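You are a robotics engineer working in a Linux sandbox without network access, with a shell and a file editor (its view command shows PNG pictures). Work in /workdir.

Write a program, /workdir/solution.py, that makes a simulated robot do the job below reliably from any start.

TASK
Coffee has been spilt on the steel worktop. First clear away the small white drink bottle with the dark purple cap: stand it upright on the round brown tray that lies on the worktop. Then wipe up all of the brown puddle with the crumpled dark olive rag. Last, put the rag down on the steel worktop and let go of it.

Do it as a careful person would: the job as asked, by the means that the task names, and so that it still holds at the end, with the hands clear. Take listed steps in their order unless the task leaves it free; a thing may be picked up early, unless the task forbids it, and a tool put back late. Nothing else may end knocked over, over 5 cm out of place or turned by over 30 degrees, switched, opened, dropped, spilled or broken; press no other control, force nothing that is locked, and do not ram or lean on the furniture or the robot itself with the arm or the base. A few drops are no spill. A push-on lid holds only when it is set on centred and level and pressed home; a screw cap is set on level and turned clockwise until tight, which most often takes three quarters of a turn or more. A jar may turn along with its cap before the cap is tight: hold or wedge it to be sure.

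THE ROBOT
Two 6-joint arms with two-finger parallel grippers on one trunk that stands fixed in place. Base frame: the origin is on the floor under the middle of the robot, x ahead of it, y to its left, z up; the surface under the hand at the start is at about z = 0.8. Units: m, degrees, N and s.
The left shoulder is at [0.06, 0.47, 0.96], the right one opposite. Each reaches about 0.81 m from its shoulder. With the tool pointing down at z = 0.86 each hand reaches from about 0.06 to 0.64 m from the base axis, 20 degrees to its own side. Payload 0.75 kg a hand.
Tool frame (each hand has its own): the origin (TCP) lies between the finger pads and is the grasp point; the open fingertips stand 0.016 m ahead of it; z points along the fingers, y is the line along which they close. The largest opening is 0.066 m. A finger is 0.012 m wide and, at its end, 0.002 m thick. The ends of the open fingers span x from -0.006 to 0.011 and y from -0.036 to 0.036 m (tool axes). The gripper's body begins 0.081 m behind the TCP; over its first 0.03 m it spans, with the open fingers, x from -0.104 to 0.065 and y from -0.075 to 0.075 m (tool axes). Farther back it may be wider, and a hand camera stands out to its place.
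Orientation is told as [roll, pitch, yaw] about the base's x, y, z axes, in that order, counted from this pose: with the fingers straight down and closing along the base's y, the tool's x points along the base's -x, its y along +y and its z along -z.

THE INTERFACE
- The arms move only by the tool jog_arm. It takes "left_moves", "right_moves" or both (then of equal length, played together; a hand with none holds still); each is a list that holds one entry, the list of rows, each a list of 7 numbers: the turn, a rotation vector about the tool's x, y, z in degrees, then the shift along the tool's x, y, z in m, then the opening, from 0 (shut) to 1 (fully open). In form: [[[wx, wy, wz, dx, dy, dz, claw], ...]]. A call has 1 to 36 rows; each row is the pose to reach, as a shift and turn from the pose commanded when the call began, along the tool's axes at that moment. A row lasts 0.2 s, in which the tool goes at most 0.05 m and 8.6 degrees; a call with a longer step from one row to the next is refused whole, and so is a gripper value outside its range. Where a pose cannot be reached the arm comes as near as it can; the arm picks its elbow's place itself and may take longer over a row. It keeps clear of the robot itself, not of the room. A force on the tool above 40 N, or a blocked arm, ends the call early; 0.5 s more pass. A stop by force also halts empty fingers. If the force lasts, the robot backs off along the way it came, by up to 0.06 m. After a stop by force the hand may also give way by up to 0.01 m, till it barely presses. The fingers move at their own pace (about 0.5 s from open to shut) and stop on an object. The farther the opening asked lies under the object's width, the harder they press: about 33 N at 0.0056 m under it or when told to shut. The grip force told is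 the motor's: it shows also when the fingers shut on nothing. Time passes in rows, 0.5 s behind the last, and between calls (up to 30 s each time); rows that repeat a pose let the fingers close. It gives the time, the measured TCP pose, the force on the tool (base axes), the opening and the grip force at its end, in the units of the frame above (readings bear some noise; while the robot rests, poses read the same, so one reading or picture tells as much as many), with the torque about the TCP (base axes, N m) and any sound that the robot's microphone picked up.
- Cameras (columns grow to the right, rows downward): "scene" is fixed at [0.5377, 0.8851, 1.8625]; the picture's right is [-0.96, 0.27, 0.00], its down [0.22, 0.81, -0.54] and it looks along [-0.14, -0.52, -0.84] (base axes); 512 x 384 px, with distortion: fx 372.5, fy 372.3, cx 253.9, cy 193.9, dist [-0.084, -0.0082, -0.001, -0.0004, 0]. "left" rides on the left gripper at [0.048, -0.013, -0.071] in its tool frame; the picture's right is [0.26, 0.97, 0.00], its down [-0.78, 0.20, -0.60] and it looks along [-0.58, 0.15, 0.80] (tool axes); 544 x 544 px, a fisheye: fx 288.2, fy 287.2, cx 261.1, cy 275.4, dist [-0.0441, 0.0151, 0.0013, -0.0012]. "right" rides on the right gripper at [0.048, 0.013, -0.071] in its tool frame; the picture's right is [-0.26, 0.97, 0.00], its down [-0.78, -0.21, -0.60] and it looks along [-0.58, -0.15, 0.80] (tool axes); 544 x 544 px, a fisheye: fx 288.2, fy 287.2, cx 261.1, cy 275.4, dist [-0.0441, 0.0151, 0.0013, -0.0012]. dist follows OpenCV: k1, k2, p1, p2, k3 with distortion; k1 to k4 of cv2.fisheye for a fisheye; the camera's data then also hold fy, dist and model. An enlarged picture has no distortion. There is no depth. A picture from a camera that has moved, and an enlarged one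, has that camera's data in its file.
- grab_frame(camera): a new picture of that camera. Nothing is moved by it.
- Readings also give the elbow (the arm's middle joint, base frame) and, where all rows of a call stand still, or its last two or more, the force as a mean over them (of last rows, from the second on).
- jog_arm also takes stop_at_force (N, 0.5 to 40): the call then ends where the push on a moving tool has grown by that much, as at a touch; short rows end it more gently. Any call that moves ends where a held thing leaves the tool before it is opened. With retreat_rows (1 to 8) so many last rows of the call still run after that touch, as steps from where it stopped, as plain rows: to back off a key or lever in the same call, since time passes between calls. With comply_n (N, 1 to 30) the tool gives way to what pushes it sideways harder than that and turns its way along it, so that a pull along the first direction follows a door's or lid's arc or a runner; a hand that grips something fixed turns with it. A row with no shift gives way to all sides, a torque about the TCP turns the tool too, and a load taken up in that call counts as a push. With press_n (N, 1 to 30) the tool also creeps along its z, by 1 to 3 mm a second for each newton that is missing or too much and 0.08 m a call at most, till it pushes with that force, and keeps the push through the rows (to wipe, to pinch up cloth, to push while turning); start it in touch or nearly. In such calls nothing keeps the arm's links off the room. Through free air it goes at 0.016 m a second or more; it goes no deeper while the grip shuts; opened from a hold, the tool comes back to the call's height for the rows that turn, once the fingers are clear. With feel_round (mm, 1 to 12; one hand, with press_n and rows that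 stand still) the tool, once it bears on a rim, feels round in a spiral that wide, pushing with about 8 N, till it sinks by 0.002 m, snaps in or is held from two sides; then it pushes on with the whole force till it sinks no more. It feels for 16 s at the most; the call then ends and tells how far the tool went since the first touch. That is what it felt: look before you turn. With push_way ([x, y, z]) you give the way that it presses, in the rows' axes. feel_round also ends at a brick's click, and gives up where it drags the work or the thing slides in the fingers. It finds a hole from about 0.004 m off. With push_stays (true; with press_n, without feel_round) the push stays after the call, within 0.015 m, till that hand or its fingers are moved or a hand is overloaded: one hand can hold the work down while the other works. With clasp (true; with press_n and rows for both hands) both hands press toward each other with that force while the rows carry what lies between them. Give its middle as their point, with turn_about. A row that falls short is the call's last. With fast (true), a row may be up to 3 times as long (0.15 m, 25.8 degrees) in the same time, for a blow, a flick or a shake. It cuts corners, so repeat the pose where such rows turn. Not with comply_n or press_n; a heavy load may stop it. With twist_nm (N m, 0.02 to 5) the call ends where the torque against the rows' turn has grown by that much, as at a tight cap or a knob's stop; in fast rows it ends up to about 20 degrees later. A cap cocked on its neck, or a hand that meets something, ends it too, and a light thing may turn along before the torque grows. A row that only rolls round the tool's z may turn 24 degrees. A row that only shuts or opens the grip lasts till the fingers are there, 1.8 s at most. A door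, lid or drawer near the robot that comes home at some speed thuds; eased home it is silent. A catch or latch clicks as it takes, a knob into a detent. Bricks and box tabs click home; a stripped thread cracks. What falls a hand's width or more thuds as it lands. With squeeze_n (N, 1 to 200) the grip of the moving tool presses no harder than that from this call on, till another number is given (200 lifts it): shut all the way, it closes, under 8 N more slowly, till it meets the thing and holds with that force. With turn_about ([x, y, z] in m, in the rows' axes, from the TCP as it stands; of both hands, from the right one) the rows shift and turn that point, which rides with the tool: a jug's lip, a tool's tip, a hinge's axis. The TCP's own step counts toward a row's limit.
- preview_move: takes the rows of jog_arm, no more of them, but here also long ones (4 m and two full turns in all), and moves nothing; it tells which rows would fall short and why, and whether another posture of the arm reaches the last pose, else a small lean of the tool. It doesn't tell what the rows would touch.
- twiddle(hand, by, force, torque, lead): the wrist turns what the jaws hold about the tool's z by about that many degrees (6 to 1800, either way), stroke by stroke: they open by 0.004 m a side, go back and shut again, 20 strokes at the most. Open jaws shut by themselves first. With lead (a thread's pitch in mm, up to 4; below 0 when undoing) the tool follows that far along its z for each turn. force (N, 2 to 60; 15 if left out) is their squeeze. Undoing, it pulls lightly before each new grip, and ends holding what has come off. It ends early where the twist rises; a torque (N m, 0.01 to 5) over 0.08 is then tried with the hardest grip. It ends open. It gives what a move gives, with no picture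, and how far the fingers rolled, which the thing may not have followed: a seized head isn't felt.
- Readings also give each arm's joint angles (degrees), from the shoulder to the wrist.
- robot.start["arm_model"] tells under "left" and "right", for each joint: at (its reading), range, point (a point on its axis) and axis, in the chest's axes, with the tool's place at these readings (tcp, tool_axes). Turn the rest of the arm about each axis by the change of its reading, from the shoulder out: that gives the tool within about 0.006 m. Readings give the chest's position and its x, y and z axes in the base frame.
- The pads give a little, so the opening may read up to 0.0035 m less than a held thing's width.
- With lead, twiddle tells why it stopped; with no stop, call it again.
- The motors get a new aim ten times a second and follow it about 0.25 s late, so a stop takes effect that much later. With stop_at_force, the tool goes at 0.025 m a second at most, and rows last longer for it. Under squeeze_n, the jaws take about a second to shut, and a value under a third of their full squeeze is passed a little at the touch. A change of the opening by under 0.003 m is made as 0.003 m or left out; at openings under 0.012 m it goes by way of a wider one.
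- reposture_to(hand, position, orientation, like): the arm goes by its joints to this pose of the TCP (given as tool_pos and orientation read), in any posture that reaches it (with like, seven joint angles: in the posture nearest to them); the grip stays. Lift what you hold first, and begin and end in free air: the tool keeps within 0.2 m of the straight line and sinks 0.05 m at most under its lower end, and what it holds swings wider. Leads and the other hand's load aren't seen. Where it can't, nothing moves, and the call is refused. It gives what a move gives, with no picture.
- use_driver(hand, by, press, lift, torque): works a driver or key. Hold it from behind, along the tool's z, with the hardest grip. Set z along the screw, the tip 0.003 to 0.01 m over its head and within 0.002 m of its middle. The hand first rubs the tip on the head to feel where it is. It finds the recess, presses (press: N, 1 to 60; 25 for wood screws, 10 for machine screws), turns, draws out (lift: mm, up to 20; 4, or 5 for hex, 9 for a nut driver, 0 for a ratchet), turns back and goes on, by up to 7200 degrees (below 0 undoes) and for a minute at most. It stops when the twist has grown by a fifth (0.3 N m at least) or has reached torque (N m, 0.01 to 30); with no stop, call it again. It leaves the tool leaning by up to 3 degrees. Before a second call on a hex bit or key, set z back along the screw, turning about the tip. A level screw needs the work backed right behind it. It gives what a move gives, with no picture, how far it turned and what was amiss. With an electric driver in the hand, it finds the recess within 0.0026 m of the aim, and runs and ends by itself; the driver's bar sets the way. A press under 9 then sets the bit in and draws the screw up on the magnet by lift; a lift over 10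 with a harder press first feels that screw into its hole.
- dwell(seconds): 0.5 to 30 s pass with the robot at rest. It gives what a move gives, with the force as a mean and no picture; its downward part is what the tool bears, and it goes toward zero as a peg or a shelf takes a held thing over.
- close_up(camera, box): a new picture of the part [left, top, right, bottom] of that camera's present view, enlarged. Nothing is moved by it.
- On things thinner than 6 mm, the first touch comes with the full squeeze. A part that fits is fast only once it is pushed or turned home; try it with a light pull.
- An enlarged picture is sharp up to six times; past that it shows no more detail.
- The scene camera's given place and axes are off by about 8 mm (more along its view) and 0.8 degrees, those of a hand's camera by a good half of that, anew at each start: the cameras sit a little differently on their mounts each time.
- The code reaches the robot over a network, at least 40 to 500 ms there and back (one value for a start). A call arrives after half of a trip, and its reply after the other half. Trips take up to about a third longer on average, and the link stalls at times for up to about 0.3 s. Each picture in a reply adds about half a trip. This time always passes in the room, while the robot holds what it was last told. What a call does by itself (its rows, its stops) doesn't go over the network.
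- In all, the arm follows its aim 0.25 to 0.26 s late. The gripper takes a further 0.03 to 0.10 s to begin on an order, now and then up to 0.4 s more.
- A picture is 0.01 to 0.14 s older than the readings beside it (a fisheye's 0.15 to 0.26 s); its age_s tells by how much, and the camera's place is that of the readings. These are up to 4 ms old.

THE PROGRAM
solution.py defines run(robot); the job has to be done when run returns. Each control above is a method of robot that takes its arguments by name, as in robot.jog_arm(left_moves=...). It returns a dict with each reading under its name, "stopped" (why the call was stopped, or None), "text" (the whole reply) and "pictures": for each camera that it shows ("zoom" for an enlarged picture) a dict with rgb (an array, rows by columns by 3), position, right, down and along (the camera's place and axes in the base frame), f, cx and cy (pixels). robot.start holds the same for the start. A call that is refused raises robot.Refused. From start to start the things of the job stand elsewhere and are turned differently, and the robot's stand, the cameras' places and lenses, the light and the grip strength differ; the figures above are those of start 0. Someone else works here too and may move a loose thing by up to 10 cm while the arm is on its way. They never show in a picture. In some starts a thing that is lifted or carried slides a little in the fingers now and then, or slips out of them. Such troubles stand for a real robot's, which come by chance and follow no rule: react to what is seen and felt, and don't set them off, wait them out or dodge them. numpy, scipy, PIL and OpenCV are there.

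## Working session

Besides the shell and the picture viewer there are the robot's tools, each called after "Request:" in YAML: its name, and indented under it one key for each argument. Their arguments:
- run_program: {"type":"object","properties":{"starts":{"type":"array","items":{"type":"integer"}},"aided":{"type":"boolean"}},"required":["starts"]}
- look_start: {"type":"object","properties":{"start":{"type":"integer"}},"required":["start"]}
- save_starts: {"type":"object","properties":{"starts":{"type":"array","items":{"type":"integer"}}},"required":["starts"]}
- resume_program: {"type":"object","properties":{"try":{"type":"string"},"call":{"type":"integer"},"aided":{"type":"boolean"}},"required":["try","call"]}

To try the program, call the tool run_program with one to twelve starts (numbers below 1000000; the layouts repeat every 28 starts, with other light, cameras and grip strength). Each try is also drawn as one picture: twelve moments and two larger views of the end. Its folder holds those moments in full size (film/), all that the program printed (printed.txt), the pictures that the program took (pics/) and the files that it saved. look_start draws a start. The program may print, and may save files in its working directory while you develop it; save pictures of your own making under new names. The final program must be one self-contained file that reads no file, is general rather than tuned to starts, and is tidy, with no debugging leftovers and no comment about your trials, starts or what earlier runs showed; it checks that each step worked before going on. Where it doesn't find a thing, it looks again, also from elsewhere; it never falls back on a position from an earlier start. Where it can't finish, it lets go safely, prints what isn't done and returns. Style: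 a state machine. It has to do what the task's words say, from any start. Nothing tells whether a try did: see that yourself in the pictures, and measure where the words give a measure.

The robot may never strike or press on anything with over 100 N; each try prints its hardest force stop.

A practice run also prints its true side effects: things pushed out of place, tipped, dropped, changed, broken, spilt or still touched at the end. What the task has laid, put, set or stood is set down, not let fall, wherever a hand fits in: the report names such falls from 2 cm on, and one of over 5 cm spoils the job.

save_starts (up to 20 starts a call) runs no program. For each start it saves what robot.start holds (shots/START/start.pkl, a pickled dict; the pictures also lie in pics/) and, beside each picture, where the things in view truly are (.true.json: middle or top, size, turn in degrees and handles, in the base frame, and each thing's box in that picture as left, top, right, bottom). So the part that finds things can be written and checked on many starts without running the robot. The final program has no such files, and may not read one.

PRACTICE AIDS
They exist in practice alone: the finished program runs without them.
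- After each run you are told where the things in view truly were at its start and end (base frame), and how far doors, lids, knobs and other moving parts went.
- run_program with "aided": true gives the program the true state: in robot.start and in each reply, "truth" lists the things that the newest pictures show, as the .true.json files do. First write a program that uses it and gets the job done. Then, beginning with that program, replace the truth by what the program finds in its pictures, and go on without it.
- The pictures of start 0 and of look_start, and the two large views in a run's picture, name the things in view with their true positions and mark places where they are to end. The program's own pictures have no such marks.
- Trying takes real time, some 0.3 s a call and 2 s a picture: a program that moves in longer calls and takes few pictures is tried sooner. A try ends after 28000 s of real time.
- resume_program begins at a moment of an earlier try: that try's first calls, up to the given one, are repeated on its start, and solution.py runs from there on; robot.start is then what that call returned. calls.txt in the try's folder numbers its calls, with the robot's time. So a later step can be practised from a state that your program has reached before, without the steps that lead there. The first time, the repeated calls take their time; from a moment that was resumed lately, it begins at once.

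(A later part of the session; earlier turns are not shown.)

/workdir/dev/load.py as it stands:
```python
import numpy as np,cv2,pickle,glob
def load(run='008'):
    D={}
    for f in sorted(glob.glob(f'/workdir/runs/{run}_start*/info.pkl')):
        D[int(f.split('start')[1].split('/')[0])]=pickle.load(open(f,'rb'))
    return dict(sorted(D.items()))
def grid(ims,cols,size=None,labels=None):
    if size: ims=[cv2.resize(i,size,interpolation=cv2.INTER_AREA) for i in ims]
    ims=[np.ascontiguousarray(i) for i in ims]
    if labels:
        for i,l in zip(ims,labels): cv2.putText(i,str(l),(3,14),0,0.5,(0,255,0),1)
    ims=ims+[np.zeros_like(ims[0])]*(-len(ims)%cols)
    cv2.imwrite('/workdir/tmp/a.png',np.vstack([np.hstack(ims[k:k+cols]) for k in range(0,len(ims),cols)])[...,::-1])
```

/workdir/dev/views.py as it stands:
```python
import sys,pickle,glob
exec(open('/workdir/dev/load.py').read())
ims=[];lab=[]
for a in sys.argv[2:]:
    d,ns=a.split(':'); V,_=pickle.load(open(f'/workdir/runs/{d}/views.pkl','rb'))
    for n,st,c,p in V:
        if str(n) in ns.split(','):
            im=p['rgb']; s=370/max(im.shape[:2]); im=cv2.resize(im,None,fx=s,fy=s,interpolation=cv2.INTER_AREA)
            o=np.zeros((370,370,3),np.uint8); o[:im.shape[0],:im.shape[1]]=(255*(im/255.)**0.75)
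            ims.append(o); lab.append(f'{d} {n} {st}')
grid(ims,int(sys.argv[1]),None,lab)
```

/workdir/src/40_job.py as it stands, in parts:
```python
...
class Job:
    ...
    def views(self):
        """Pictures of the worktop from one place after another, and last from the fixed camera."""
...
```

Request:
resume_program:
  try: "035_start82"
  call: 23
  aided: true

```text
start 82: the program ran to its end; ended at 344 s after 204 calls; force stops 3, the hardest at 40 N; side effects: yoghurt drink tipped; yoghurt drink was dropped, not set down; picture: runs/039_start82/film.png
truly, at the start (base frame, m): yoghurt drink bottle middle [0.398, 0.003, 0.893], turned 91.0 degrees; serving tray middle [0.48, 0.23, 0.812], turned -90.0 degrees; wiping rag middle [0.528, -0.075, 0.814], its own corners [[0.463, -0.023, 0.802], [0.552, 0.007, 0.802], [0.533, 0.014, 0.804], [0.459, -0.185, 0.811]], 31% lying open; steel worktop top [0.5, 0.25, 0.8], turned -90.0 degrees; bottle cap middle [0.398, 0.003, 0.98], turned 91.0 degrees; saucer middle [0.521, 0.489, 0.81], turned -90.0 degrees; scale power key middle [0.44, -0.363, 0.823], slid to -0.0 (shut 0.0, open 0.002); bottle cap middle [0.686, -0.253, 0.949], turned -110.0 degrees; mint sprig middle [0.673, -0.183, 0.837], turned -90.0 degrees; ribbed glass middle [0.673, -0.183, 0.836], turned -90.0 degrees; bar spoon middle [0.736, -0.125, 0.959], turned 132.0 degrees; steel muddler middle [0.719, -0.154, 0.883], turned -90.0 degrees; bottle cap middle [0.664, -0.346, 1.034], turned -98.0 degrees; squeeze bottle middle [0.686, -0.253, 0.869], turned -110.0 degrees; bar scale middle [0.506, -0.422, 0.815], turned -82.0 degrees; coffee cup middle [0.508, 0.628, 0.834], turned -117.0 degrees
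truly, at the end (base frame, m): yoghurt drink bottle middle [0.433, -0.009, 0.831], turned 62.0 degrees; serving tray middle [0.48, 0.23, 0.812], turned -90.0 degrees; wiping rag middle [0.47, -0.131, 0.812], its own corners [[0.385, -0.106, 0.802], [0.483, -0.052, 0.802], [0.466, -0.039, 0.802], [0.441, -0.258, 0.813]], 33% lying open; steel worktop top [0.5, 0.25, 0.8], turned -90.0 degrees; scale tare key middle [0.459, -0.497, 0.823], slid to -0.0 (shut 0.0, open 0.002); scale power key middle [0.44, -0.363, 0.823], slid to -0.0 (shut 0.0, open 0.002); bottle cap middle [0.628, -0.44, 1.106], turned 20.0 degrees; bar scale middle [0.506, -0.422, 0.815], turned -82.0 degrees; saucer middle [0.521, 0.489, 0.81], turned -90.0 degrees; coffee cup middle [0.508, 0.628, 0.834], turned -117.0 degrees; blood orange syrup bottle middle [0.628, -0.44, 0.957], turned 20.0 degrees; coffee cup middle [0.311, 0.763, 0.834], turned -178.0 degrees; bottle cap middle [0.648, -0.618, 1.034], turned -145.0 degrees; bottle cap middle [0.664, -0.346, 1.034], turned -98.0 degrees; bottle cap middle [0.72, -0.462, 1.081], turned -140.0 degrees
truly, parts that move: scale power key slides from 0 (shut) to 2 (open) mm: -0 at the start, -0 to -0 on the way, -0 at the end; scale tare key slides from 0 (shut) to 2 (open) mm: -0 at the start, -0 to -0 on the way, -0 at the end
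STOP 28 recover_bottle stopped in row 2 (right hand): the force on the tool passed its limit at 40 N (the reading
STOP 141 grasp_cap stopped in row 2 (right hand): the force on the tool passed its limit at 40 N (the reading
STOP 172 grasp_cap stopped in row 2 (right hand): the force on the tool passed its limit at 40 N (the reading
Stopped: no success at the step 'find_bottle'. Not done: stand the bottle on the tray, wipe up the puddle, put the rag down.
find_bott@3 grasp_cap@9 recover_b@25 find_bott@28 grasp_cap@35 recover_b@54 find_bott@57 grasp_cap@64 recover_b@81 find_bott@84 locate_tr@88 choose_ca@89 hover_by_@89 find_bott@91 grasp_cap@97 recover_b@113 find_bott@116 grasp_cap@123 recover_b@142 find_bott@145 grasp_cap@152 recover_b@173 find_bott@176 grasp_cap@183 recover_b@199 t 344.1
```

```bash
cd /workdir; cut -c1-130 runs/038_start79/trace.txt | sed -n '/^  13 /,/^  19 /p'; echo; cut -c1-130 runs/039_start82/trace.txt | sed -n '/^  13 /,/^  28 /p'; python3 - <<'E'
import pickle,os
a=[]
for r in ('038_start79','039_start82'):
    V,_=pickle.load(open(f'/workdir/runs/{r}/views.pkl','rb')); a.append(r+':'+','.join([str(n) for n,s,c,p in V if s=='grasp_cap'][1:3]))
os.system('python3 dev/views.py 4 '+' '.join(a))
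E
```

```text
  13 t75.2 r n2 d[-0.003 -0.001 -0.007] [0.5082, -0.0921, 0.9337] [3.4, -24.3, 28.8] F [13.5, 12.9, -2.8] op 0.066  
  14 t76.5 r n2 d[-0.003 -0.001 -0.005] [0.5089, -0.0929, 0.9404] [3.3, -25.0, 28.7] F [19.0, 16.3, 0.7] op 0.066  
  15 grab_frame {'camera': 'right'} [('yogh', [0.483, -0.091, 0.831], 90), ('serv', [0.48, 0.13, 0.812], 0), ('wipi', [0.53, -0.17
     find_cap_and_axis [[0.565, -0.054, 0.819], [0.839, 0.545, 0.0]]
  16 t79.5 r n8 d[-0.007 -0.001  0.089] [0.5465, -0.0694, 0.8835] [2.7, -30.6, 31.6] F [-14.3, -11.1, 2.5] op 0.066  
  17 t81.0 r n3 d[0.011 0.    0.018] [0.5466, -0.0692, 0.8641] [2.5, -29.4, 31.7] F [-17.3, -14.5, 1.2] op 0.066  
  18 grab_frame {'camera': 'right'} [('yogh', [0.483, -0.091, 0.831], 90), ('serv', [0.48, 0.13, 0.812], 0), ('wipi', [0.53, -0.17
     find_cap_and_axis [None, None]
== recover_bottle
  19 t84.4 r n6 d[0. 0. 0.] [0.5473, -0.0688, 0.8641] [2.5, -29.5, 31.7] F [-12.8, -10.3, 2.3] op 0.066  

  13 t56.4 r n2 d[-0.003  0.002 -0.008] [0.5004, -0.0466, 0.934] [15.7, -17.5, -20.3] F [19.1, 20.9, 1.3] op 0.0659  
  14 t57.4 r n2 d[-0.004  0.003 -0.006] [0.5015, -0.0461, 0.94] [15.8, -17.7, -20.0] F [-1.2, -1.9, -7.8] op 0.0659  
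  15 grab_frame {'camera': 'right'} [('yogh', [0.447, -0.001, 0.831], 90), ('serv', [0.48, 0.23, 0.812], 0), ('wipi', [0.528, -0.0
     find_cap_and_axis [[0.541, -0.024, 0.824], [0.978, -0.208, 0.0]]
  16 t59.7 r n7 d[ 0.009 -0.     0.074] [0.5221, -0.029, 0.8934] [18.0, -20.6, -18.3] F [-14.8, -15.3, 0.6] op 0.0659  
  17 t60.9 r n3 d[ 0.009 -0.01   0.02 ] [0.5222, -0.0313, 0.8706] [16.0, -20.3, -17.4] F [-17.1, -18.2, 1.0] op 0.0659  
  18 grab_frame {'camera': 'right'} [('yogh', [0.447, -0.001, 0.831], 90), ('serv', [0.48, 0.23, 0.812], 0), ('wipi', [0.528, -0.0
     find_cap_and_axis [[0.544, -0.023, 0.823], [0.966, -0.259, 0.0]]
  19 t63.0 r n6 d[-0.     0.     0.053] [0.5462, -0.0197, 0.8348] [16.8, -20.4, -17.6] F [-19.9, -19.6, 6.4] op 0.0659  
  20 t63.9 r n2 d[ 0.005 -0.007  0.01 ] [0.5469, -0.0196, 0.8336] [16.9, -20.6, -17.8] F [-16.1, -15.5, 12.9] op 0.0655  
  21 t64.9 r n2 d[ 0.006 -0.006  0.008] [0.5465, -0.0199, 0.8331] [17.0, -20.7, -17.7] F [12.7, 15.1, 21.1] op 0.0651  
  22 t65.9 r n2 d[ 0.005 -0.006  0.008] [0.5462, -0.0202, 0.8329] [16.8, -20.7, -17.3] F [-9.9, -8.0, 21.7] op 0.0648  
  23 t66.9 r n2 d[ 0.005 -0.006  0.008] [0.5465, -0.0205, 0.8325] [16.9, -20.5, -17.6] F [-6.9, -4.9, 26.5] op 0.064  
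  24 t67.9 r n2 d[ 0.005 -0.005  0.008] [0.5464, -0.0207, 0.8323] [16.8, -20.5, -17.6] F [0.1, 2.4, 30.7] op 0.0636  
  25 grab_frame {'camera': 'right'} [('yogh', [0.451, 0.013, 0.831], 90), ('serv', [0.48, 0.23, 0.812], 0), ('wipi', [0.538, -0.06
     find_cap_and_axis [None, None]
== recover_bottle
  26 t69.9 r n6 d[0. 0. 0.] [0.5464, -0.0208, 0.8322] [16.8, -20.5, -17.6] F [-0.2, 1.3, 31.1] op 0.0636  
  27 t70.6 r n1 d[0. 0. 0.] [0.5464, -0.0208, 0.8322] [16.8, -20.5, -17.6] F [0.0, 1.3, 30.5] op 0.0636  
  28 t71.6 r n5 d[-0.  -0.  -0.1] [0.544, -0.0226, 0.8385] [16.8, -20.5, -17.7] F [-17.5, -18.2, 1.4] op 0.0633 stopped in row 2 (
```

View /workdir/tmp/a.png

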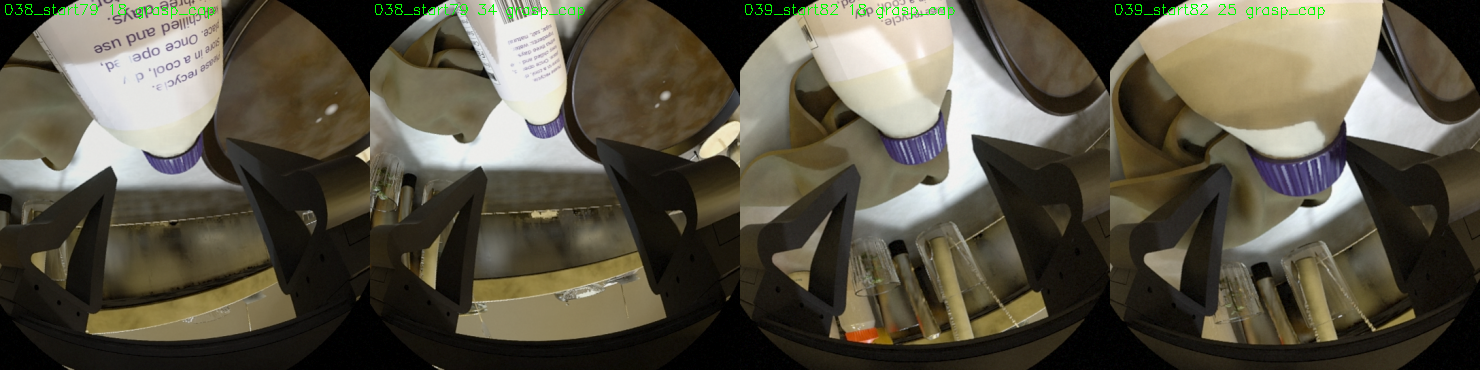

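```bash
cd /workdir && ls . src dev tmp | head -120 && cat build.sh && wc -l src/*.py
```

```text
.:
__pycache__
build.sh
dev
pics
runs
shots
show.py
solution.py
src
start0
tmp

dev:
base0.py
bottleonly.py
cam0.py
e1.py
e2.py
e3.py
e4.py
e5.py
e6.py
e7.py
e8.py
e9.py
endpics.py
endview.py
load.py
lyingset.py
mont.py
nostart.py
o1.py
onepass.py
peek.py
pics.py
picseq.sh
ragdrop.py
ragshuffle.py
righthand.py
rimdrop.py
shortfirst.py
shuffle.py
st1.py
t_113.py
t_72.py
t_area.py
t_area2.py
t_axis.py
t_cap.py
t_cap2.py
t_cap3.py
t_cap4.py
t_cap5.py
t_force.py
t_front.py
t_lens.py
t_ly2.py
t_lying.py
t_lying2.py
t_lying3.py
t_mask.py
t_mask2.py
t_mover.py
t_one.py
t_pud.py
t_pud2.py
t_pud3.py
t_raise.py
t_stain.py
t_tips.py
topple.py
trace.py
views.py

src:
10_head.py
20_vision.py
30_hand.py
40_job.py

tmp:
20_vision_marked.py
a.png
final_v1.py
m.py
old_vision.py
pud.pkl
right0.png
right1.png
scene0.png
scene1.png
src_before_standup
src_v2a
vision_before.py
vision_old.py
vision_try.py
#!/bin/bash
cd /workdir
if [ "$1" = final ]; then cat src/*.py > solution.py; else cat src/*.py dev/trace.py "$@" > solution.py; fi
python3 -m py_compile solution.py && wc -l solution.py
   81 src/10_head.py
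  342 src/20_vision.py
  129 src/30_hand.py
  412 src/40_job.py
  964 total
```

```bash
cd /workdir && cat src/10_head.py src/20_vision.py
```

```text
"""Stand the drink bottle on the tray, wipe up the coffee with the rag, put the rag down.

The job is a state machine (class Job): every state does one step, checks its result and
names the next state. Lengths are in metres and angles in degrees, in the base frame.
"""
from collections import Counter
from itertools import chain, product

import cv2
import numpy as np
from scipy import ndimage
from scipy.optimize import least_squares
from scipy.spatial import cKDTree
from scipy.spatial.transform import Rotation

# The worktop and the things of the job.
TOP_Z = 0.8
WORK_X, WORK_Y = (0.15, 0.80), (-0.45, 0.50)    # the part of the room that is searched
FARTHEST_X = 0.72                               # nothing farther off can be worked on
CAP_RADIUS, CAP_HEIGHT = 0.0198, 0.021
CAP_ABOVE_FOOT = 0.18                           # middle of the cap over the bottle's foot
BOTTLE_RADIUS = 0.0315
TRAY_RADIUS, TRAY_RIM, TRAY_FLOOR = 0.178, 0.024, 0.005
RAG_HEIGHT, RAG_SPREAD = 0.04, 0.12

# The robot.
SHOULDER = {"left": np.array([0.06, 0.47, 0.96]), "right": np.array([0.06, -0.47, 0.96])}
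# The fingers tilt outward as the hand reaches farther. That keeps the elbow bent: a straight
# arm feels little but its own friction. Reaches from the shoulder, and the tilts that go with them:
CAP_REACH, CAP_TILT = (0.62, 0.76), (40, 70)
WORK_REACH, WORK_TILT = (0.53, 0.70), (0, 42)
TIP_CORNER = np.array([0.008, 0.033, 0.016])    # an open finger's inner corner, in the tool frame
TOOL_DOWN = np.diag([-1.0, 1.0, -1.0])
UP = np.array([0.0, 0.0, 1.0])

# How the job is done.
OVER_BOTTLE, OVER_RAG = 1.10, 0.94              # heights of the TCP for travel
LIFT = 0.040                                    # the carried bottle just clears the tray's rim
RAISING_TILT = (70, 130)                        # between the fingers and a lying bottle, near and far out
RAISING_TURN = 83                               # the bottle sags in the grip by the rest of a right angle
ON_TRAY = 0.10                                  # the bottle ends this near the tray's middle
LANE, WIPE_MARGIN = 0.03, 0.025
TOUCH, PINCH_PRESS = 4, 5                       # forces in N
LOOK_SPOTS = [(0.36, -0.15), (0.36, 0.0), (0.36, -0.3), (0.5, -0.25), (0.5, 0.0), (0.54, -0.13)]


def unit(v):
    return v / np.linalg.norm(v, axis=-1, keepdims=True)


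def at_height(point, z):
    return np.array([point[0], point[1], z])


def flat_distance(a, b):
    return float(np.hypot(a[0] - b[0], a[1] - b[1]))


def in_work_area(point):
    return WORK_X[0] < point[0] < WORK_X[1] and WORK_Y[0] < point[1] < WORK_Y[1]


def across(axis):
    """Two unit vectors square to the axis and to each other."""
    u = unit(np.cross(axis, np.eye(3)[np.argmin(np.abs(axis))]))
    return u, np.cross(axis, u)


def heading(way):
    return np.degrees(np.arctan2(way[1], way[0]))


def rotation(axis, angle):
    return Rotation.from_rotvec(angle * axis, degrees=True).as_matrix()


def circle(count):
    angles = np.linspace(0, 2 * np.pi, count, endpoint=False)
    return np.stack([np.cos(angles), np.sin(angles)], -1)


# ---------------------------------------------------------------- pictures

class View:
    """A picture with its camera: maps between pixels and the base frame."""

    # What the open fingers and the gripper hide in the right hand's picture, as directions
    # (pixels from the lens centre over the focal length). The left hand's is its mirror image.
    GRIPPER = np.array([(-1.2, 0.08), (-0.68, 0.06), (-0.33, -0.20), (-0.24, -0.16), (-0.30, 0.80),
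                        (0.58, 0.66), (0.36, 0.05), (0.22, -0.34), (0.62, -0.28), (1.2, -0.22),
                        (1.2, 1.2), (-1.2, 1.2)])

    def __init__(self, picture, camera):
        self.camera = camera
        self.rgb = np.ascontiguousarray(picture["rgb"])
        self.position = np.array(picture["position"], float)
        self.axes = np.array([picture["right"], picture["down"], picture["along"]], float).T
        self.focal = np.array([picture["f"], picture.get("fy", picture["f"])])
        self.centre = np.array([picture["cx"], picture["cy"]])
        self.dist = np.array(picture.get("dist", np.zeros(5)), float)
        self.fisheye = picture.get("model") == "fisheye"

    def _fisheye_gain(self, angle):
        return np.polyval([*self.dist[::-1], 1.0], angle ** 2)

    def _distort(self, xy):
        k1, k2, p1, p2, k3 = self.dist
        x, y = xy[..., 0], xy[..., 1]
        r2 = x * x + y * y
        gain = 1 + r2 * (k1 + r2 * (k2 + r2 * k3))
        return np.stack([x * gain + 2 * p1 * x * y + p2 * (r2 + 2 * x * x),
                         y * gain + p1 * (r2 + 2 * y * y) + 2 * p2 * x * y], -1)

    def project(self, points):
        """Pixels of points; what the lens can't see lands far outside the picture."""
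        q = (np.asarray(points, float) - self.position) @ self.axes
        off_axis = np.hypot(q[..., 0], q[..., 1]) + 1e-12
        angle = np.arctan2(off_axis, q[..., 2])
        if self.fisheye:
            xy = q[..., :2] * (angle * self._fisheye_gain(angle) / off_axis)[..., None]
        else:
            xy = self._distort(q[..., :2] / np.maximum(q[..., 2:], 1e-3))
        return np.where((angle < 1.02)[..., None], xy * self.focal + self.centre, -1e4)

    def rays(self, pixels):
        xy = (np.asarray(pixels, float) - self.centre) / self.focal
        if self.fisheye:
            radius = np.linalg.norm(xy, axis=-1, keepdims=True) + 1e-12
            angle = radius
            for _ in range(8):
                angle = radius / self._fisheye_gain(angle)
            q = np.concatenate([xy * np.sin(angle) / radius, np.cos(angle)], -1)
        else:
            ideal = xy
            for _ in range(10):
                ideal = ideal + xy - self._distort(ideal)
            q = np.concatenate([ideal, np.ones_like(ideal[..., :1])], -1)
        return unit(q @ self.axes.T)

    def on_plane(self, ray, z):
        return self.position + ray * (z - self.position[2]) / min(ray[2], -0.02)

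    def sample(self, image, points):
        """The image's colours where the points lie in the picture; NaN for points outside it."""
        pixels = np.round(self.project(points)).astype(int)
        inside = np.clip(pixels, 0, np.subtract(self.rgb.shape[1::-1], 1))
        return np.where(np.all(inside == pixels, -1)[..., None], image[inside[..., 1], inside[..., 0]], np.nan)

    def clear_pixels(self):
        """Mask of the pixels that show the room rather than the camera's own hand."""
        mask = np.ones(self.rgb.shape[:2], np.uint8)
        if self.fisheye:
            outline = self.GRIPPER * [1 if self.camera == "right" else -1, 1]
            cv2.fillPoly(mask, [np.int32(outline * self.focal + self.centre)], 0)
        return mask

    def log_colour(self, blur):
        return cv2.GaussianBlur(np.log(self.rgb.astype(np.float32) + 8), (0, 0), blur)


class TopView:
    """A picture redrawn as seen from above, true to scale in the plane at height z."""

    def __init__(self, view, z, cell, x_range=WORK_X, y_range=WORK_Y):
        self.cell = cell
        x, y = np.meshgrid(np.arange(*x_range, cell), np.arange(*y_range, cell), indexing="ij")
        self.xy = np.stack([x, y], -1)
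        pixels = view.project(np.stack([x, y, np.full_like(x, z)], -1)).astype(np.float32)
        self.colour = cv2.remap(view.log_colour(0.8), pixels, None, cv2.INTER_LINEAR)
        clear = cv2.remap(view.clear_pixels(), pixels, None, cv2.INTER_NEAREST)
        self.seen = cv2.erode(clear, np.ones((3, 3), np.uint8)) > 0
        red, green, blue = np.moveaxis(self.colour, -1, 0)
        self.light = (red + green + blue) / 3
        self.redness, self.yellowness = red - green, green - blue

    def distance_to(self, point):
        return np.linalg.norm(self.xy - np.asarray(point)[:2], axis=-1)

    def disc(self, radius):
        size = 2 * int(round(radius / self.cell)) + 1
        return cv2.getStructuringElement(cv2.MORPH_ELLIPSE, (size, size))

    def morph(self, mask, operation, radius):
        return cv2.morphologyEx(mask.astype(np.uint8), operation, self.disc(radius)) > 0

    def patches(self, mask, least_area):
        labels, count = ndimage.label(mask)
        sizes = np.bincount(labels.ravel()) * self.cell ** 2
        return [ndimage.binary_fill_holes(labels == k)
                for k in range(1, count + 1) if sizes[k] >= least_area]

    def surroundings(self, patch, near, far):
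        distance = ndimage.distance_transform_edt(~patch) * self.cell
        return (distance > near) & (distance <= far)

    def excess(self, channel, width):
        """How far the channel rises over its level nearby, for things narrower than the width."""
        size = int(width / self.cell) | 1
        known = np.where(self.seen, channel, np.inf)
        level = ndimage.minimum_filter(ndimage.median_filter(known, 5), size)
        level = ndimage.maximum_filter(np.where(self.seen & np.isfinite(level), level, -np.inf), size)
        return np.where(self.seen & np.isfinite(level), channel - level, 0.0)


# ---------------------------------------------------------------- finding things

def find_lens(view, attitude, stated):
    """The true place of a hand's camera in the tool frame, from where it sees the open fingertips.
    None if they don't stand out from what lies behind them."""
    cell = 0.0004
    x, y = np.meshgrid(np.arange(-0.02, 0.03, cell), np.arange(-0.06, 0.06, cell), indexing="ij")
    plane = np.stack([x, y, np.full_like(x, TIP_CORNER[2])], -1)
    pixels = view.project(view.position + (plane - stated) @ attitude.T).astype(np.float32)
    light = np.minimum(cv2.remap(view.log_colour(0.8), pixels, None, cv2.INTER_LINEAR).mean(-1), np.log(110))
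    up, out = np.meshgrid(np.arange(-35, 13) * cell, np.arange(-12, 36) * cell, indexing="ij")
    beside_finger = (up > -0.37 * out) | (out < np.maximum(0, -0.5 * (up + 0.01)))
    corners = []
    for way in (1, -1):
        half = np.s_[:, ::way]
        outer = np.s_[:, light.shape[1] // 2:]
        match = cv2.matchTemplate(np.float32(light[half][outer]), np.float32(beside_finger), cv2.TM_CCOEFF_NORMED)
        if match.max() < 0.75:
            return None
        row, column = np.unravel_index(np.argmax(match), match.shape)
        corners.append(plane[half][outer][row + 35, column + 12])
    scale = 2 * TIP_CORNER[1] / (corners[0][1] - corners[1][1])
    lens = TIP_CORNER * [1, 0, 1] - scale * (np.mean(corners, 0) - stated)
    return lens if abs(corners[0][0] - corners[1][0]) < 0.003 and np.linalg.norm(lens - stated) < 0.02 else None


def purple_outlines(view):
    """Outlines of the purple patches in the picture, as rays. Shade and glints dull the colour,
    so each patch is outlined a few times, with more and more of the dull parts."""
    red, green, blue = np.moveaxis(view.log_colour(1.3), -1, 0)
    masks = [(blue + red - 2 * green > magenta) & (blue - green > blueness)
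             for magenta, blueness in ((0.15, -0.06), (0.08, -0.14), (0.0, -0.25))]
    outlines = []
    for mask in masks:
        mask = cv2.morphologyEx(mask.astype(np.uint8), cv2.MORPH_CLOSE, np.ones((3, 3), np.uint8))
        for contour in cv2.findContours(mask, cv2.RETR_EXTERNAL, cv2.CHAIN_APPROX_NONE)[0]:
            if cv2.contourArea(contour) < 30:
                continue
            patch = cv2.drawContours(np.zeros_like(mask), [contour], -1, 1, cv2.FILLED)
            size = int(cv2.distanceTransform(patch, cv2.DIST_L2, 3).max() / 2) | 1
            patch = cv2.morphologyEx(patch, cv2.MORPH_OPEN, cv2.getStructuringElement(cv2.MORPH_ELLIPSE, (size, size)))
            pieces = cv2.findContours(patch, cv2.RETR_EXTERNAL, cv2.CHAIN_APPROX_NONE)[0]
            if pieces and masks[0][patch > 0].mean() > 0.1:
                outlines.append(view.rays(max(pieces, key=cv2.contourArea)[:, 0]))
    return outlines


def fit_cap(view, outline, axis):
    """Middle of the cap whose silhouette fits the outline, and the misfit relative to its radius."""
    sight = unit(outline.mean(0))
    plane = np.array(across(sight))
    ways = circle(24)

    def extent(rays):
        return ((rays @ plane.T) / (rays @ sight)[:, None] @ ways.T).max(0)

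    seen = extent(outline)
    rim = CAP_RADIUS * circle(48) @ np.array(across(axis))
    front = rim[rim @ sight < 0.002]    # seen from the foot's side, the bottle hides the rest
    shape = np.vstack([(rim if axis @ sight < 0 else front) + axis * CAP_HEIGHT / 2, front - axis * CAP_HEIGHT / 2])
    fit = least_squares(lambda c: (extent(shape + c) - seen) / seen.mean(),
                        sight * CAP_RADIUS / seen.mean(), loss="soft_l1", f_scale=0.04)
    return view.position + fit.x, float(np.sqrt(np.mean(fit.fun ** 2)))


def whiteness(view, points):
    """The share of the points that show something much lighter than the cap, and not strongly coloured."""
    colours = view.sample(view.rgb, points)
    colours = colours[np.isfinite(colours[:, 0])]
    if len(colours) == 0:
        return 0.0
    return float(np.mean((colours[:, 1] > 30) & (colours.min(1) > 0.2 * colours.max(1))))


def find_cap_and_axis(view, rough_axis, near=None):
    """Middle of the cap of a bottle that stands or lies about along the axis, and the axis that fits best;
    or None twice. The distance is a weighted mean of what the apparent size and such a cap's height tell."""
    axes = [UP] if rough_axis is UP else [rotation(UP, angle) @ rough_axis for angle in range(-15, 16, 3)]
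    best, least = (None, None), 1.0
    for outline, axis in product(purple_outlines(view), axes):
        cap, misfit = fit_cap(view, outline, axis)
        distance, sight = np.linalg.norm(cap - view.position), unit(cap - view.position)
        too_high = cap[2] - TOP_Z - max(CAP_ABOVE_FOOT * axis[2], BOTTLE_RADIUS)
        size_error, height_error = distance * min(0.03 + distance ** 2, 0.25), 0.015 + 0.04 * distance
        error = np.hypot(size_error * sight[2], height_error)
        cap = cap - sight * too_high * sight[2] * (size_error / error) ** 2
        body = cap - np.linspace(0.035, 0.06, 6)[:, None] * axis
        wrongness = np.hypot(misfit / (0.07 + 5 / len(outline)), too_high / (2.5 * error))
        in_place = in_work_area(cap) and (near is None or flat_distance(cap, near) < CAP_ABOVE_FOOT / 2)
        if in_place and wrongness < least and whiteness(view, body) > 0.6:
            best, least = (cap, axis), wrongness
    return best


def find_cap(view):
    """Middle of the standing bottle's cap, or None."""
    return find_cap_and_axis(view, UP)[0]


def find_lying_bottle(view):
    """The rough place of the cap and the rough axis from foot to cap of a bottle on its side, or None.
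    The body is a light band that runs from the dark cap, with an edge along either side."""
    colour = view.log_colour(0.8)
    axes = np.pad(circle(120), ((0, 0), (0, 1)))
    stations = np.linspace(0.02, 0.15, 14)[:, None]
    radii = np.interp(stations, (CAP_HEIGHT / 2, 0.05), (CAP_RADIUS, BOTTLE_RADIUS))
    best, most = None, 0.15
    for outline in purple_outlines(view):
        sight = unit(outline.mean(0))
        cap = view.on_plane(sight, TOP_Z + BOTTLE_RADIUS)
        radius = np.linalg.norm(outline - sight, axis=1).max() * np.linalg.norm(cap - view.position)
        if not (in_work_area(cap) and 0.85 < radius / CAP_RADIUS < 1.8):
            continue
        lines = cap - stations * axes[:, None]
        sides = radii * unit(np.cross(axes[:, None], lines - view.position))
        bands = np.array([[view.sample(colour, lines + way * share * sides) for way in (1, -1)]
                          for share in (0.0, 0.7, 0.85, 1.0, 1.15, 1.3)])
        steps = np.nan_to_num(np.linalg.norm(bands[3:] - bands[1:4], axis=-1)).max(0)
        weaker_edge = np.minimum(steps, 0.6).mean(-1).min(0)
        body_light = np.percentile(np.nan_to_num(bands[:2, ..., 1]), 20, axis=(0, 1, 3))
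        cap_light = np.median(view.sample(colour, view.position + outline + sight)[:, 1])
        scores = weaker_edge * (body_light - max(np.log(70), cap_light))
        if scores.max() > most:
            best, most = (cap, axes[np.argmax(scores)]), scores.max()
    return best


def find_tray(view):
    """Middle of the tray (a dark disc of known size with lighter steel round it), or None."""
    top = TopView(view, TOP_Z + TRAY_RIM / 2, 0.005, (WORK_X[0] - 0.1, WORK_X[1] + 0.2),
                  (WORK_Y[0] - 0.1, WORK_Y[1] + 0.2))
    light = np.where(top.seen, top.light, np.nan)
    votes = np.zeros(light.shape)
    ways = circle(72)
    for way in ways:
        inner, outer = (ndimage.shift(light, -np.round(way * radius / top.cell), order=0, cval=np.nan)
                        for radius in (TRAY_RADIUS - 0.012, TRAY_RADIUS + 0.02))
        votes += np.nan_to_num(np.clip((outer - inner) / 0.6, -0.5, 1))
    votes = ndimage.gaussian_filter(votes / len(ways), 1.5)
    peak = np.unravel_index(np.argmax(votes), votes.shape)
    return at_height(top.xy[peak], TOP_Z + TRAY_FLOOR) if votes[peak] > 0.4 else None


class Patch:
    """Something that lies on the worktop, as a top view shows it."""

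    def __init__(self, top, mask):
        self.points = top.xy[mask]
        self.area = len(self.points) * top.cell ** 2
        self.middle = at_height(self.points.mean(0), TOP_Z)
        self.depth = ndimage.distance_transform_edt(mask)[mask] * top.cell
        self.core = self.points[self.depth > 0.8 * self.depth.max()].mean(0)
        around = top.surroundings(mask, 0.012, 0.03) & top.seen
        self.redness, self.yellowness, self.light = (
            np.median(channel[mask & top.seen]) - (np.median(channel[around]) if around.any() else np.inf)
            for channel in (top.redness, top.yellowness, top.light))
        # The shares of its surroundings that are clearly less yellow, and clearly lighter.
        self.paler_round, self.lighter_round = (
            np.sum(channel[around] < np.median(channel[mask & top.seen]) - step / 2) / max(around.sum(), 1)
            for channel, step in ((top.yellowness, self.yellowness), (-top.light, -self.light)))


def view_round(view, spot, z, radius):
    return TopView(view, z, 0.003, (spot[0] - radius, spot[0] + radius), (spot[1] - radius, spot[1] + radius))


def worktop_patches(view, spot, z, tray, least_tint=0.0):
    """The patches near a spot that are darker and yellower than the steel round them,
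    and have at least so much tint for their darkness."""
    top = view_round(view, spot, z, 0.32)
    top.seen &= top.distance_to(tray) > TRAY_RADIUS
    red, yellow, dark = (top.excess(channel, 0.18) for channel in (top.redness, top.yellowness, -top.light))
    mask = (yellow > 0.13) & (dark > 0.25) & (red + yellow > least_tint * dark)
    mask = top.morph(top.morph(mask, cv2.MORPH_CLOSE, 0.003), cv2.MORPH_OPEN, 0.004)
    patches = [Patch(top, patch) for patch in top.patches(mask, 5e-4)]
    return [patch for patch in patches if patch.middle[0] < FARTHEST_X and flat_distance(patch.middle, spot) < 0.2]


def find_puddle(view, spot, tray):
    """The patch with the most coffee near the spot, or None. Coffee tints the steel more than it
    darkens it, which tells it from a rag that lies against it."""
    brown = [patch for patch in worktop_patches(view, spot, TOP_Z, tray, least_tint=0.85)
             if patch.area > 1e-3 and min(patch.paler_round, patch.lighter_round) > 0.75 and patch.light < -0.3
             and patch.redness > 0.1 and 1.1 < patch.yellowness / patch.redness < 3.2]
    return max(brown, key=lambda patch: patch.area * patch.redness, default=None)


def find_rag(view, spot, tray):
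    """The broadest dark olive patch of the rag's size near the spot, or None. Coffee may have browned it."""
    olive = [patch for patch in worktop_patches(view, spot, TOP_Z + RAG_HEIGHT / 2, tray)
             if 0.008 < patch.area < 0.045 and patch.depth.max() > 0.025 and patch.paler_round > 0.85
             and patch.light < -0.45 and patch.yellowness > 0.18 and patch.redness < 0.55 * patch.yellowness]
    return max(olive, key=lambda patch: patch.depth.max(), default=None)


def rag_lies_at(view, spot):
    """Whether the spot looks like the rag all round, against the lightest steel nearby."""
    top = view_round(view, spot, TOP_Z + RAG_HEIGHT / 2, 0.15)
    under = top.seen & (top.distance_to(spot) < 0.025)
    if not under.any():
        return False
    return np.mean(top.light[under] < np.percentile(top.light[top.seen], 85) - 0.35) > 0.9


def find_stains(view, spill):
    """The places at and near the spill that are still browner than the steel round them."""
    top = view_round(view, spill.middle, TOP_Z, np.ptp(spill.points, axis=0).max() / 2 + 0.09)
    away = cKDTree(spill.points).query(top.xy)[0]
    top.seen &= away < 0.06
    x, y = np.moveaxis(top.xy - spill.middle[:2], -1, 0)
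    terms = np.stack([np.ones_like(x), x, y, x * x, x * y, y * y], -1)
    tint = ndimage.gaussian_filter(top.redness + top.yellowness, 0.8)
    steel = top.seen
    for _ in range(6):
        brown = tint - terms @ np.linalg.lstsq(terms[steel], tint[steel], rcond=None)[0]
        steel = top.seen & (np.abs(brown) < 3 * np.median(np.abs(brown[top.seen])))
    inside = ndimage.binary_erosion(top.seen)
    stains = [top.xy[patch] for patch in top.patches(top.seen & (brown > 0.07), 2e-5) if inside[patch].all()]
    return np.vstack(stains) if stains else None
```

```bash
cd /workdir && cat src/30_hand.py
```

```text
# ---------------------------------------------------------------- moving

class Hand:
    """One arm with its gripper and camera. Moves are steps from the measured pose, so that
    repeating a move takes out what the soft joints have left undone."""

    MOST_ROWS = 36

    def __init__(self, robot, name):
        self.robot, self.name = robot, name
        self.shoulder = SHOULDER[name]
        self.claw = 1.0
        self._read(robot.start)
        self._brightest = View(robot.start["pictures"][name], name)
        self._stated_lens = self.lens = (self._brightest.position - self.position) @ self.attitude
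        self._first_attitude = self.attitude

    def _read(self, reply):
        self.position = np.array(reply[f"{self.name}_tool_pos"], float)
        turn = Rotation.from_euler("xyz", reply[f"{self.name}_orientation"], degrees=True)
        self.attitude = turn.as_matrix() @ TOOL_DOWN
        self.opening = reply[f"{self.name}_opening"]
        self.stopped = reply.get("stopped")

    def look(self):
        """The hand's picture, with the camera put where the fingertips show it to be. The fingers
        stand out as what stays dark in all the pictures that were taken with them open."""
        view = View(self.robot.grab_frame(camera=self.name)["pictures"][self.name], self.name)
        if self.opening > 0.065:
            self._brightest.rgb = np.maximum(self._brightest.rgb, view.rgb)
            lens = find_lens(self._brightest, self._first_attitude, self._stated_lens)
            self.lens = self.lens if lens is None else lens
        view.position = self.position + self.attitude @ self.lens
        return view

    def look_closely(self, points):
        """An enlarged picture of the points."""
        view = self.look()
        pixels = np.clip(view.project(points), 0, view.rgb.shape[1::-1])
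        box = [int(edge) for edge in (*pixels.min(0), *pixels.max(0))]
        close = View(self.robot.close_up(camera=self.name, box=box)["pictures"]["zoom"], self.name)
        close.position = view.position
        return close

    def jog(self, shifts, turns=None, **options):
        """Plays rows of shifts and turns, given in base axes. Tells whether all of them ran."""
        shifts = np.asarray(shifts, float)
        turns = np.zeros_like(shifts) if turns is None else turns
        rows = np.column_stack([turns @ self.attitude, shifts @ self.attitude, np.full(len(shifts), self.claw)])
        self._read(self.robot.jog_arm(**{f"{self.name}_moves": [rows.tolist()]}, **options))
        return self.stopped is None

    def move(self, point, attitude=None, pace=0.04):
        """Goes straight to a pose, easing in and out, by at most the pace in a row."""
        attitude = self.attitude if attitude is None else attitude
        shift = point - self.position
        turn = Rotation.from_matrix(attitude @ self.attitude.T).as_rotvec(degrees=True)
        length = max(np.linalg.norm(shift), np.linalg.norm(turn) / 200)
        count = int(np.clip(np.ceil(1.5 * length / pace), 1, self.MOST_ROWS - 1))
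        share = np.minimum(np.arange(1, count + 2) / count, 1)[:, None]
        share = share ** 2 * (3 - 2 * share)
        return self.jog(share * shift, share * turn)

    def settle(self, point, attitude=None, within=0.004, pace=0.04):
        """Moves to a pose and corrects till the hand has got there. Tells whether it has."""
        attitude = self.attitude if attitude is None else attitude
        for _ in range(6):
            if not self.move(point, attitude, pace):
                return False
            if np.linalg.norm(point - self.position) < within:
                return True
        return np.linalg.norm(point - self.position) < within + 0.005

    def travel(self, point, attitude, height):
        """Goes to a pose by a way that first rises to the height."""
        if self.position[2] < height - 0.02 and not self.move(at_height(self.position, height)):
            return False
        return self.settle(point, attitude, within=0.025)

    def press_down(self, force, lowest):
        """Sinks till the hand bears on something with the force. Tells whether it does."""
        for call in range(12):
            before = self.position[2]
            if before < lowest or not self.jog(np.zeros((14, 3)), **self._pressing(force)):
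                return False
            if call > 0 and before - self.position[2] < 0.0015:
                return True
        return False

    def _pressing(self, force):
        return {"press_n": force, "push_way": (-UP @ self.attitude).tolist()}

    def sweep(self, path, force):
        """Slides along the corners of a level path while pressing down. Tells whether it got through."""
        corners = np.vstack([self.position[:2], path])
        rows = np.vstack([np.linspace(a, b, int(np.linalg.norm(b - a) / 0.015) + 2)[1:]
                          for a, b in zip(corners, corners[1:])])
        start = corners[0]
        for part in np.array_split(rows, len(rows) // self.MOST_ROWS + 1):
            if not self.jog(np.column_stack([part - start, np.zeros(len(part))]), **self._pressing(force)):
                return False
            start = part[-1]
        return True

    def grip(self, claw, force=None):
        """Opens or shuts the fingers, pressing down if a force is given, and waits till they rest."""
        self.claw = claw
        self.jog(np.zeros((6, 3)), **(self._pressing(force) if force else {}))
        for _ in range(4):
            before = self.opening
            self.jog(np.zeros((1, 3)))
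            if abs(self.opening - before) < 0.001:
                break

    def bearing(self, point):
        return heading(point - self.shoulder)

    def facing(self, point, tilt):
        """The attitude with the fingers tilted from straight down, away from the shoulder."""
        return Rotation.from_euler("yz", [-tilt, self.bearing(point)], degrees=True).as_matrix() @ TOOL_DOWN

    def reach_to(self, point):
        return flat_distance(point, self.shoulder)

    def within(self, point, reach):
        """The point, or the nearest one to it that is no farther out from the shoulder than the reach."""
        return point - unit(at_height(point - self.shoulder, 0)) * max(0.0, self.reach_to(point) - reach)
```

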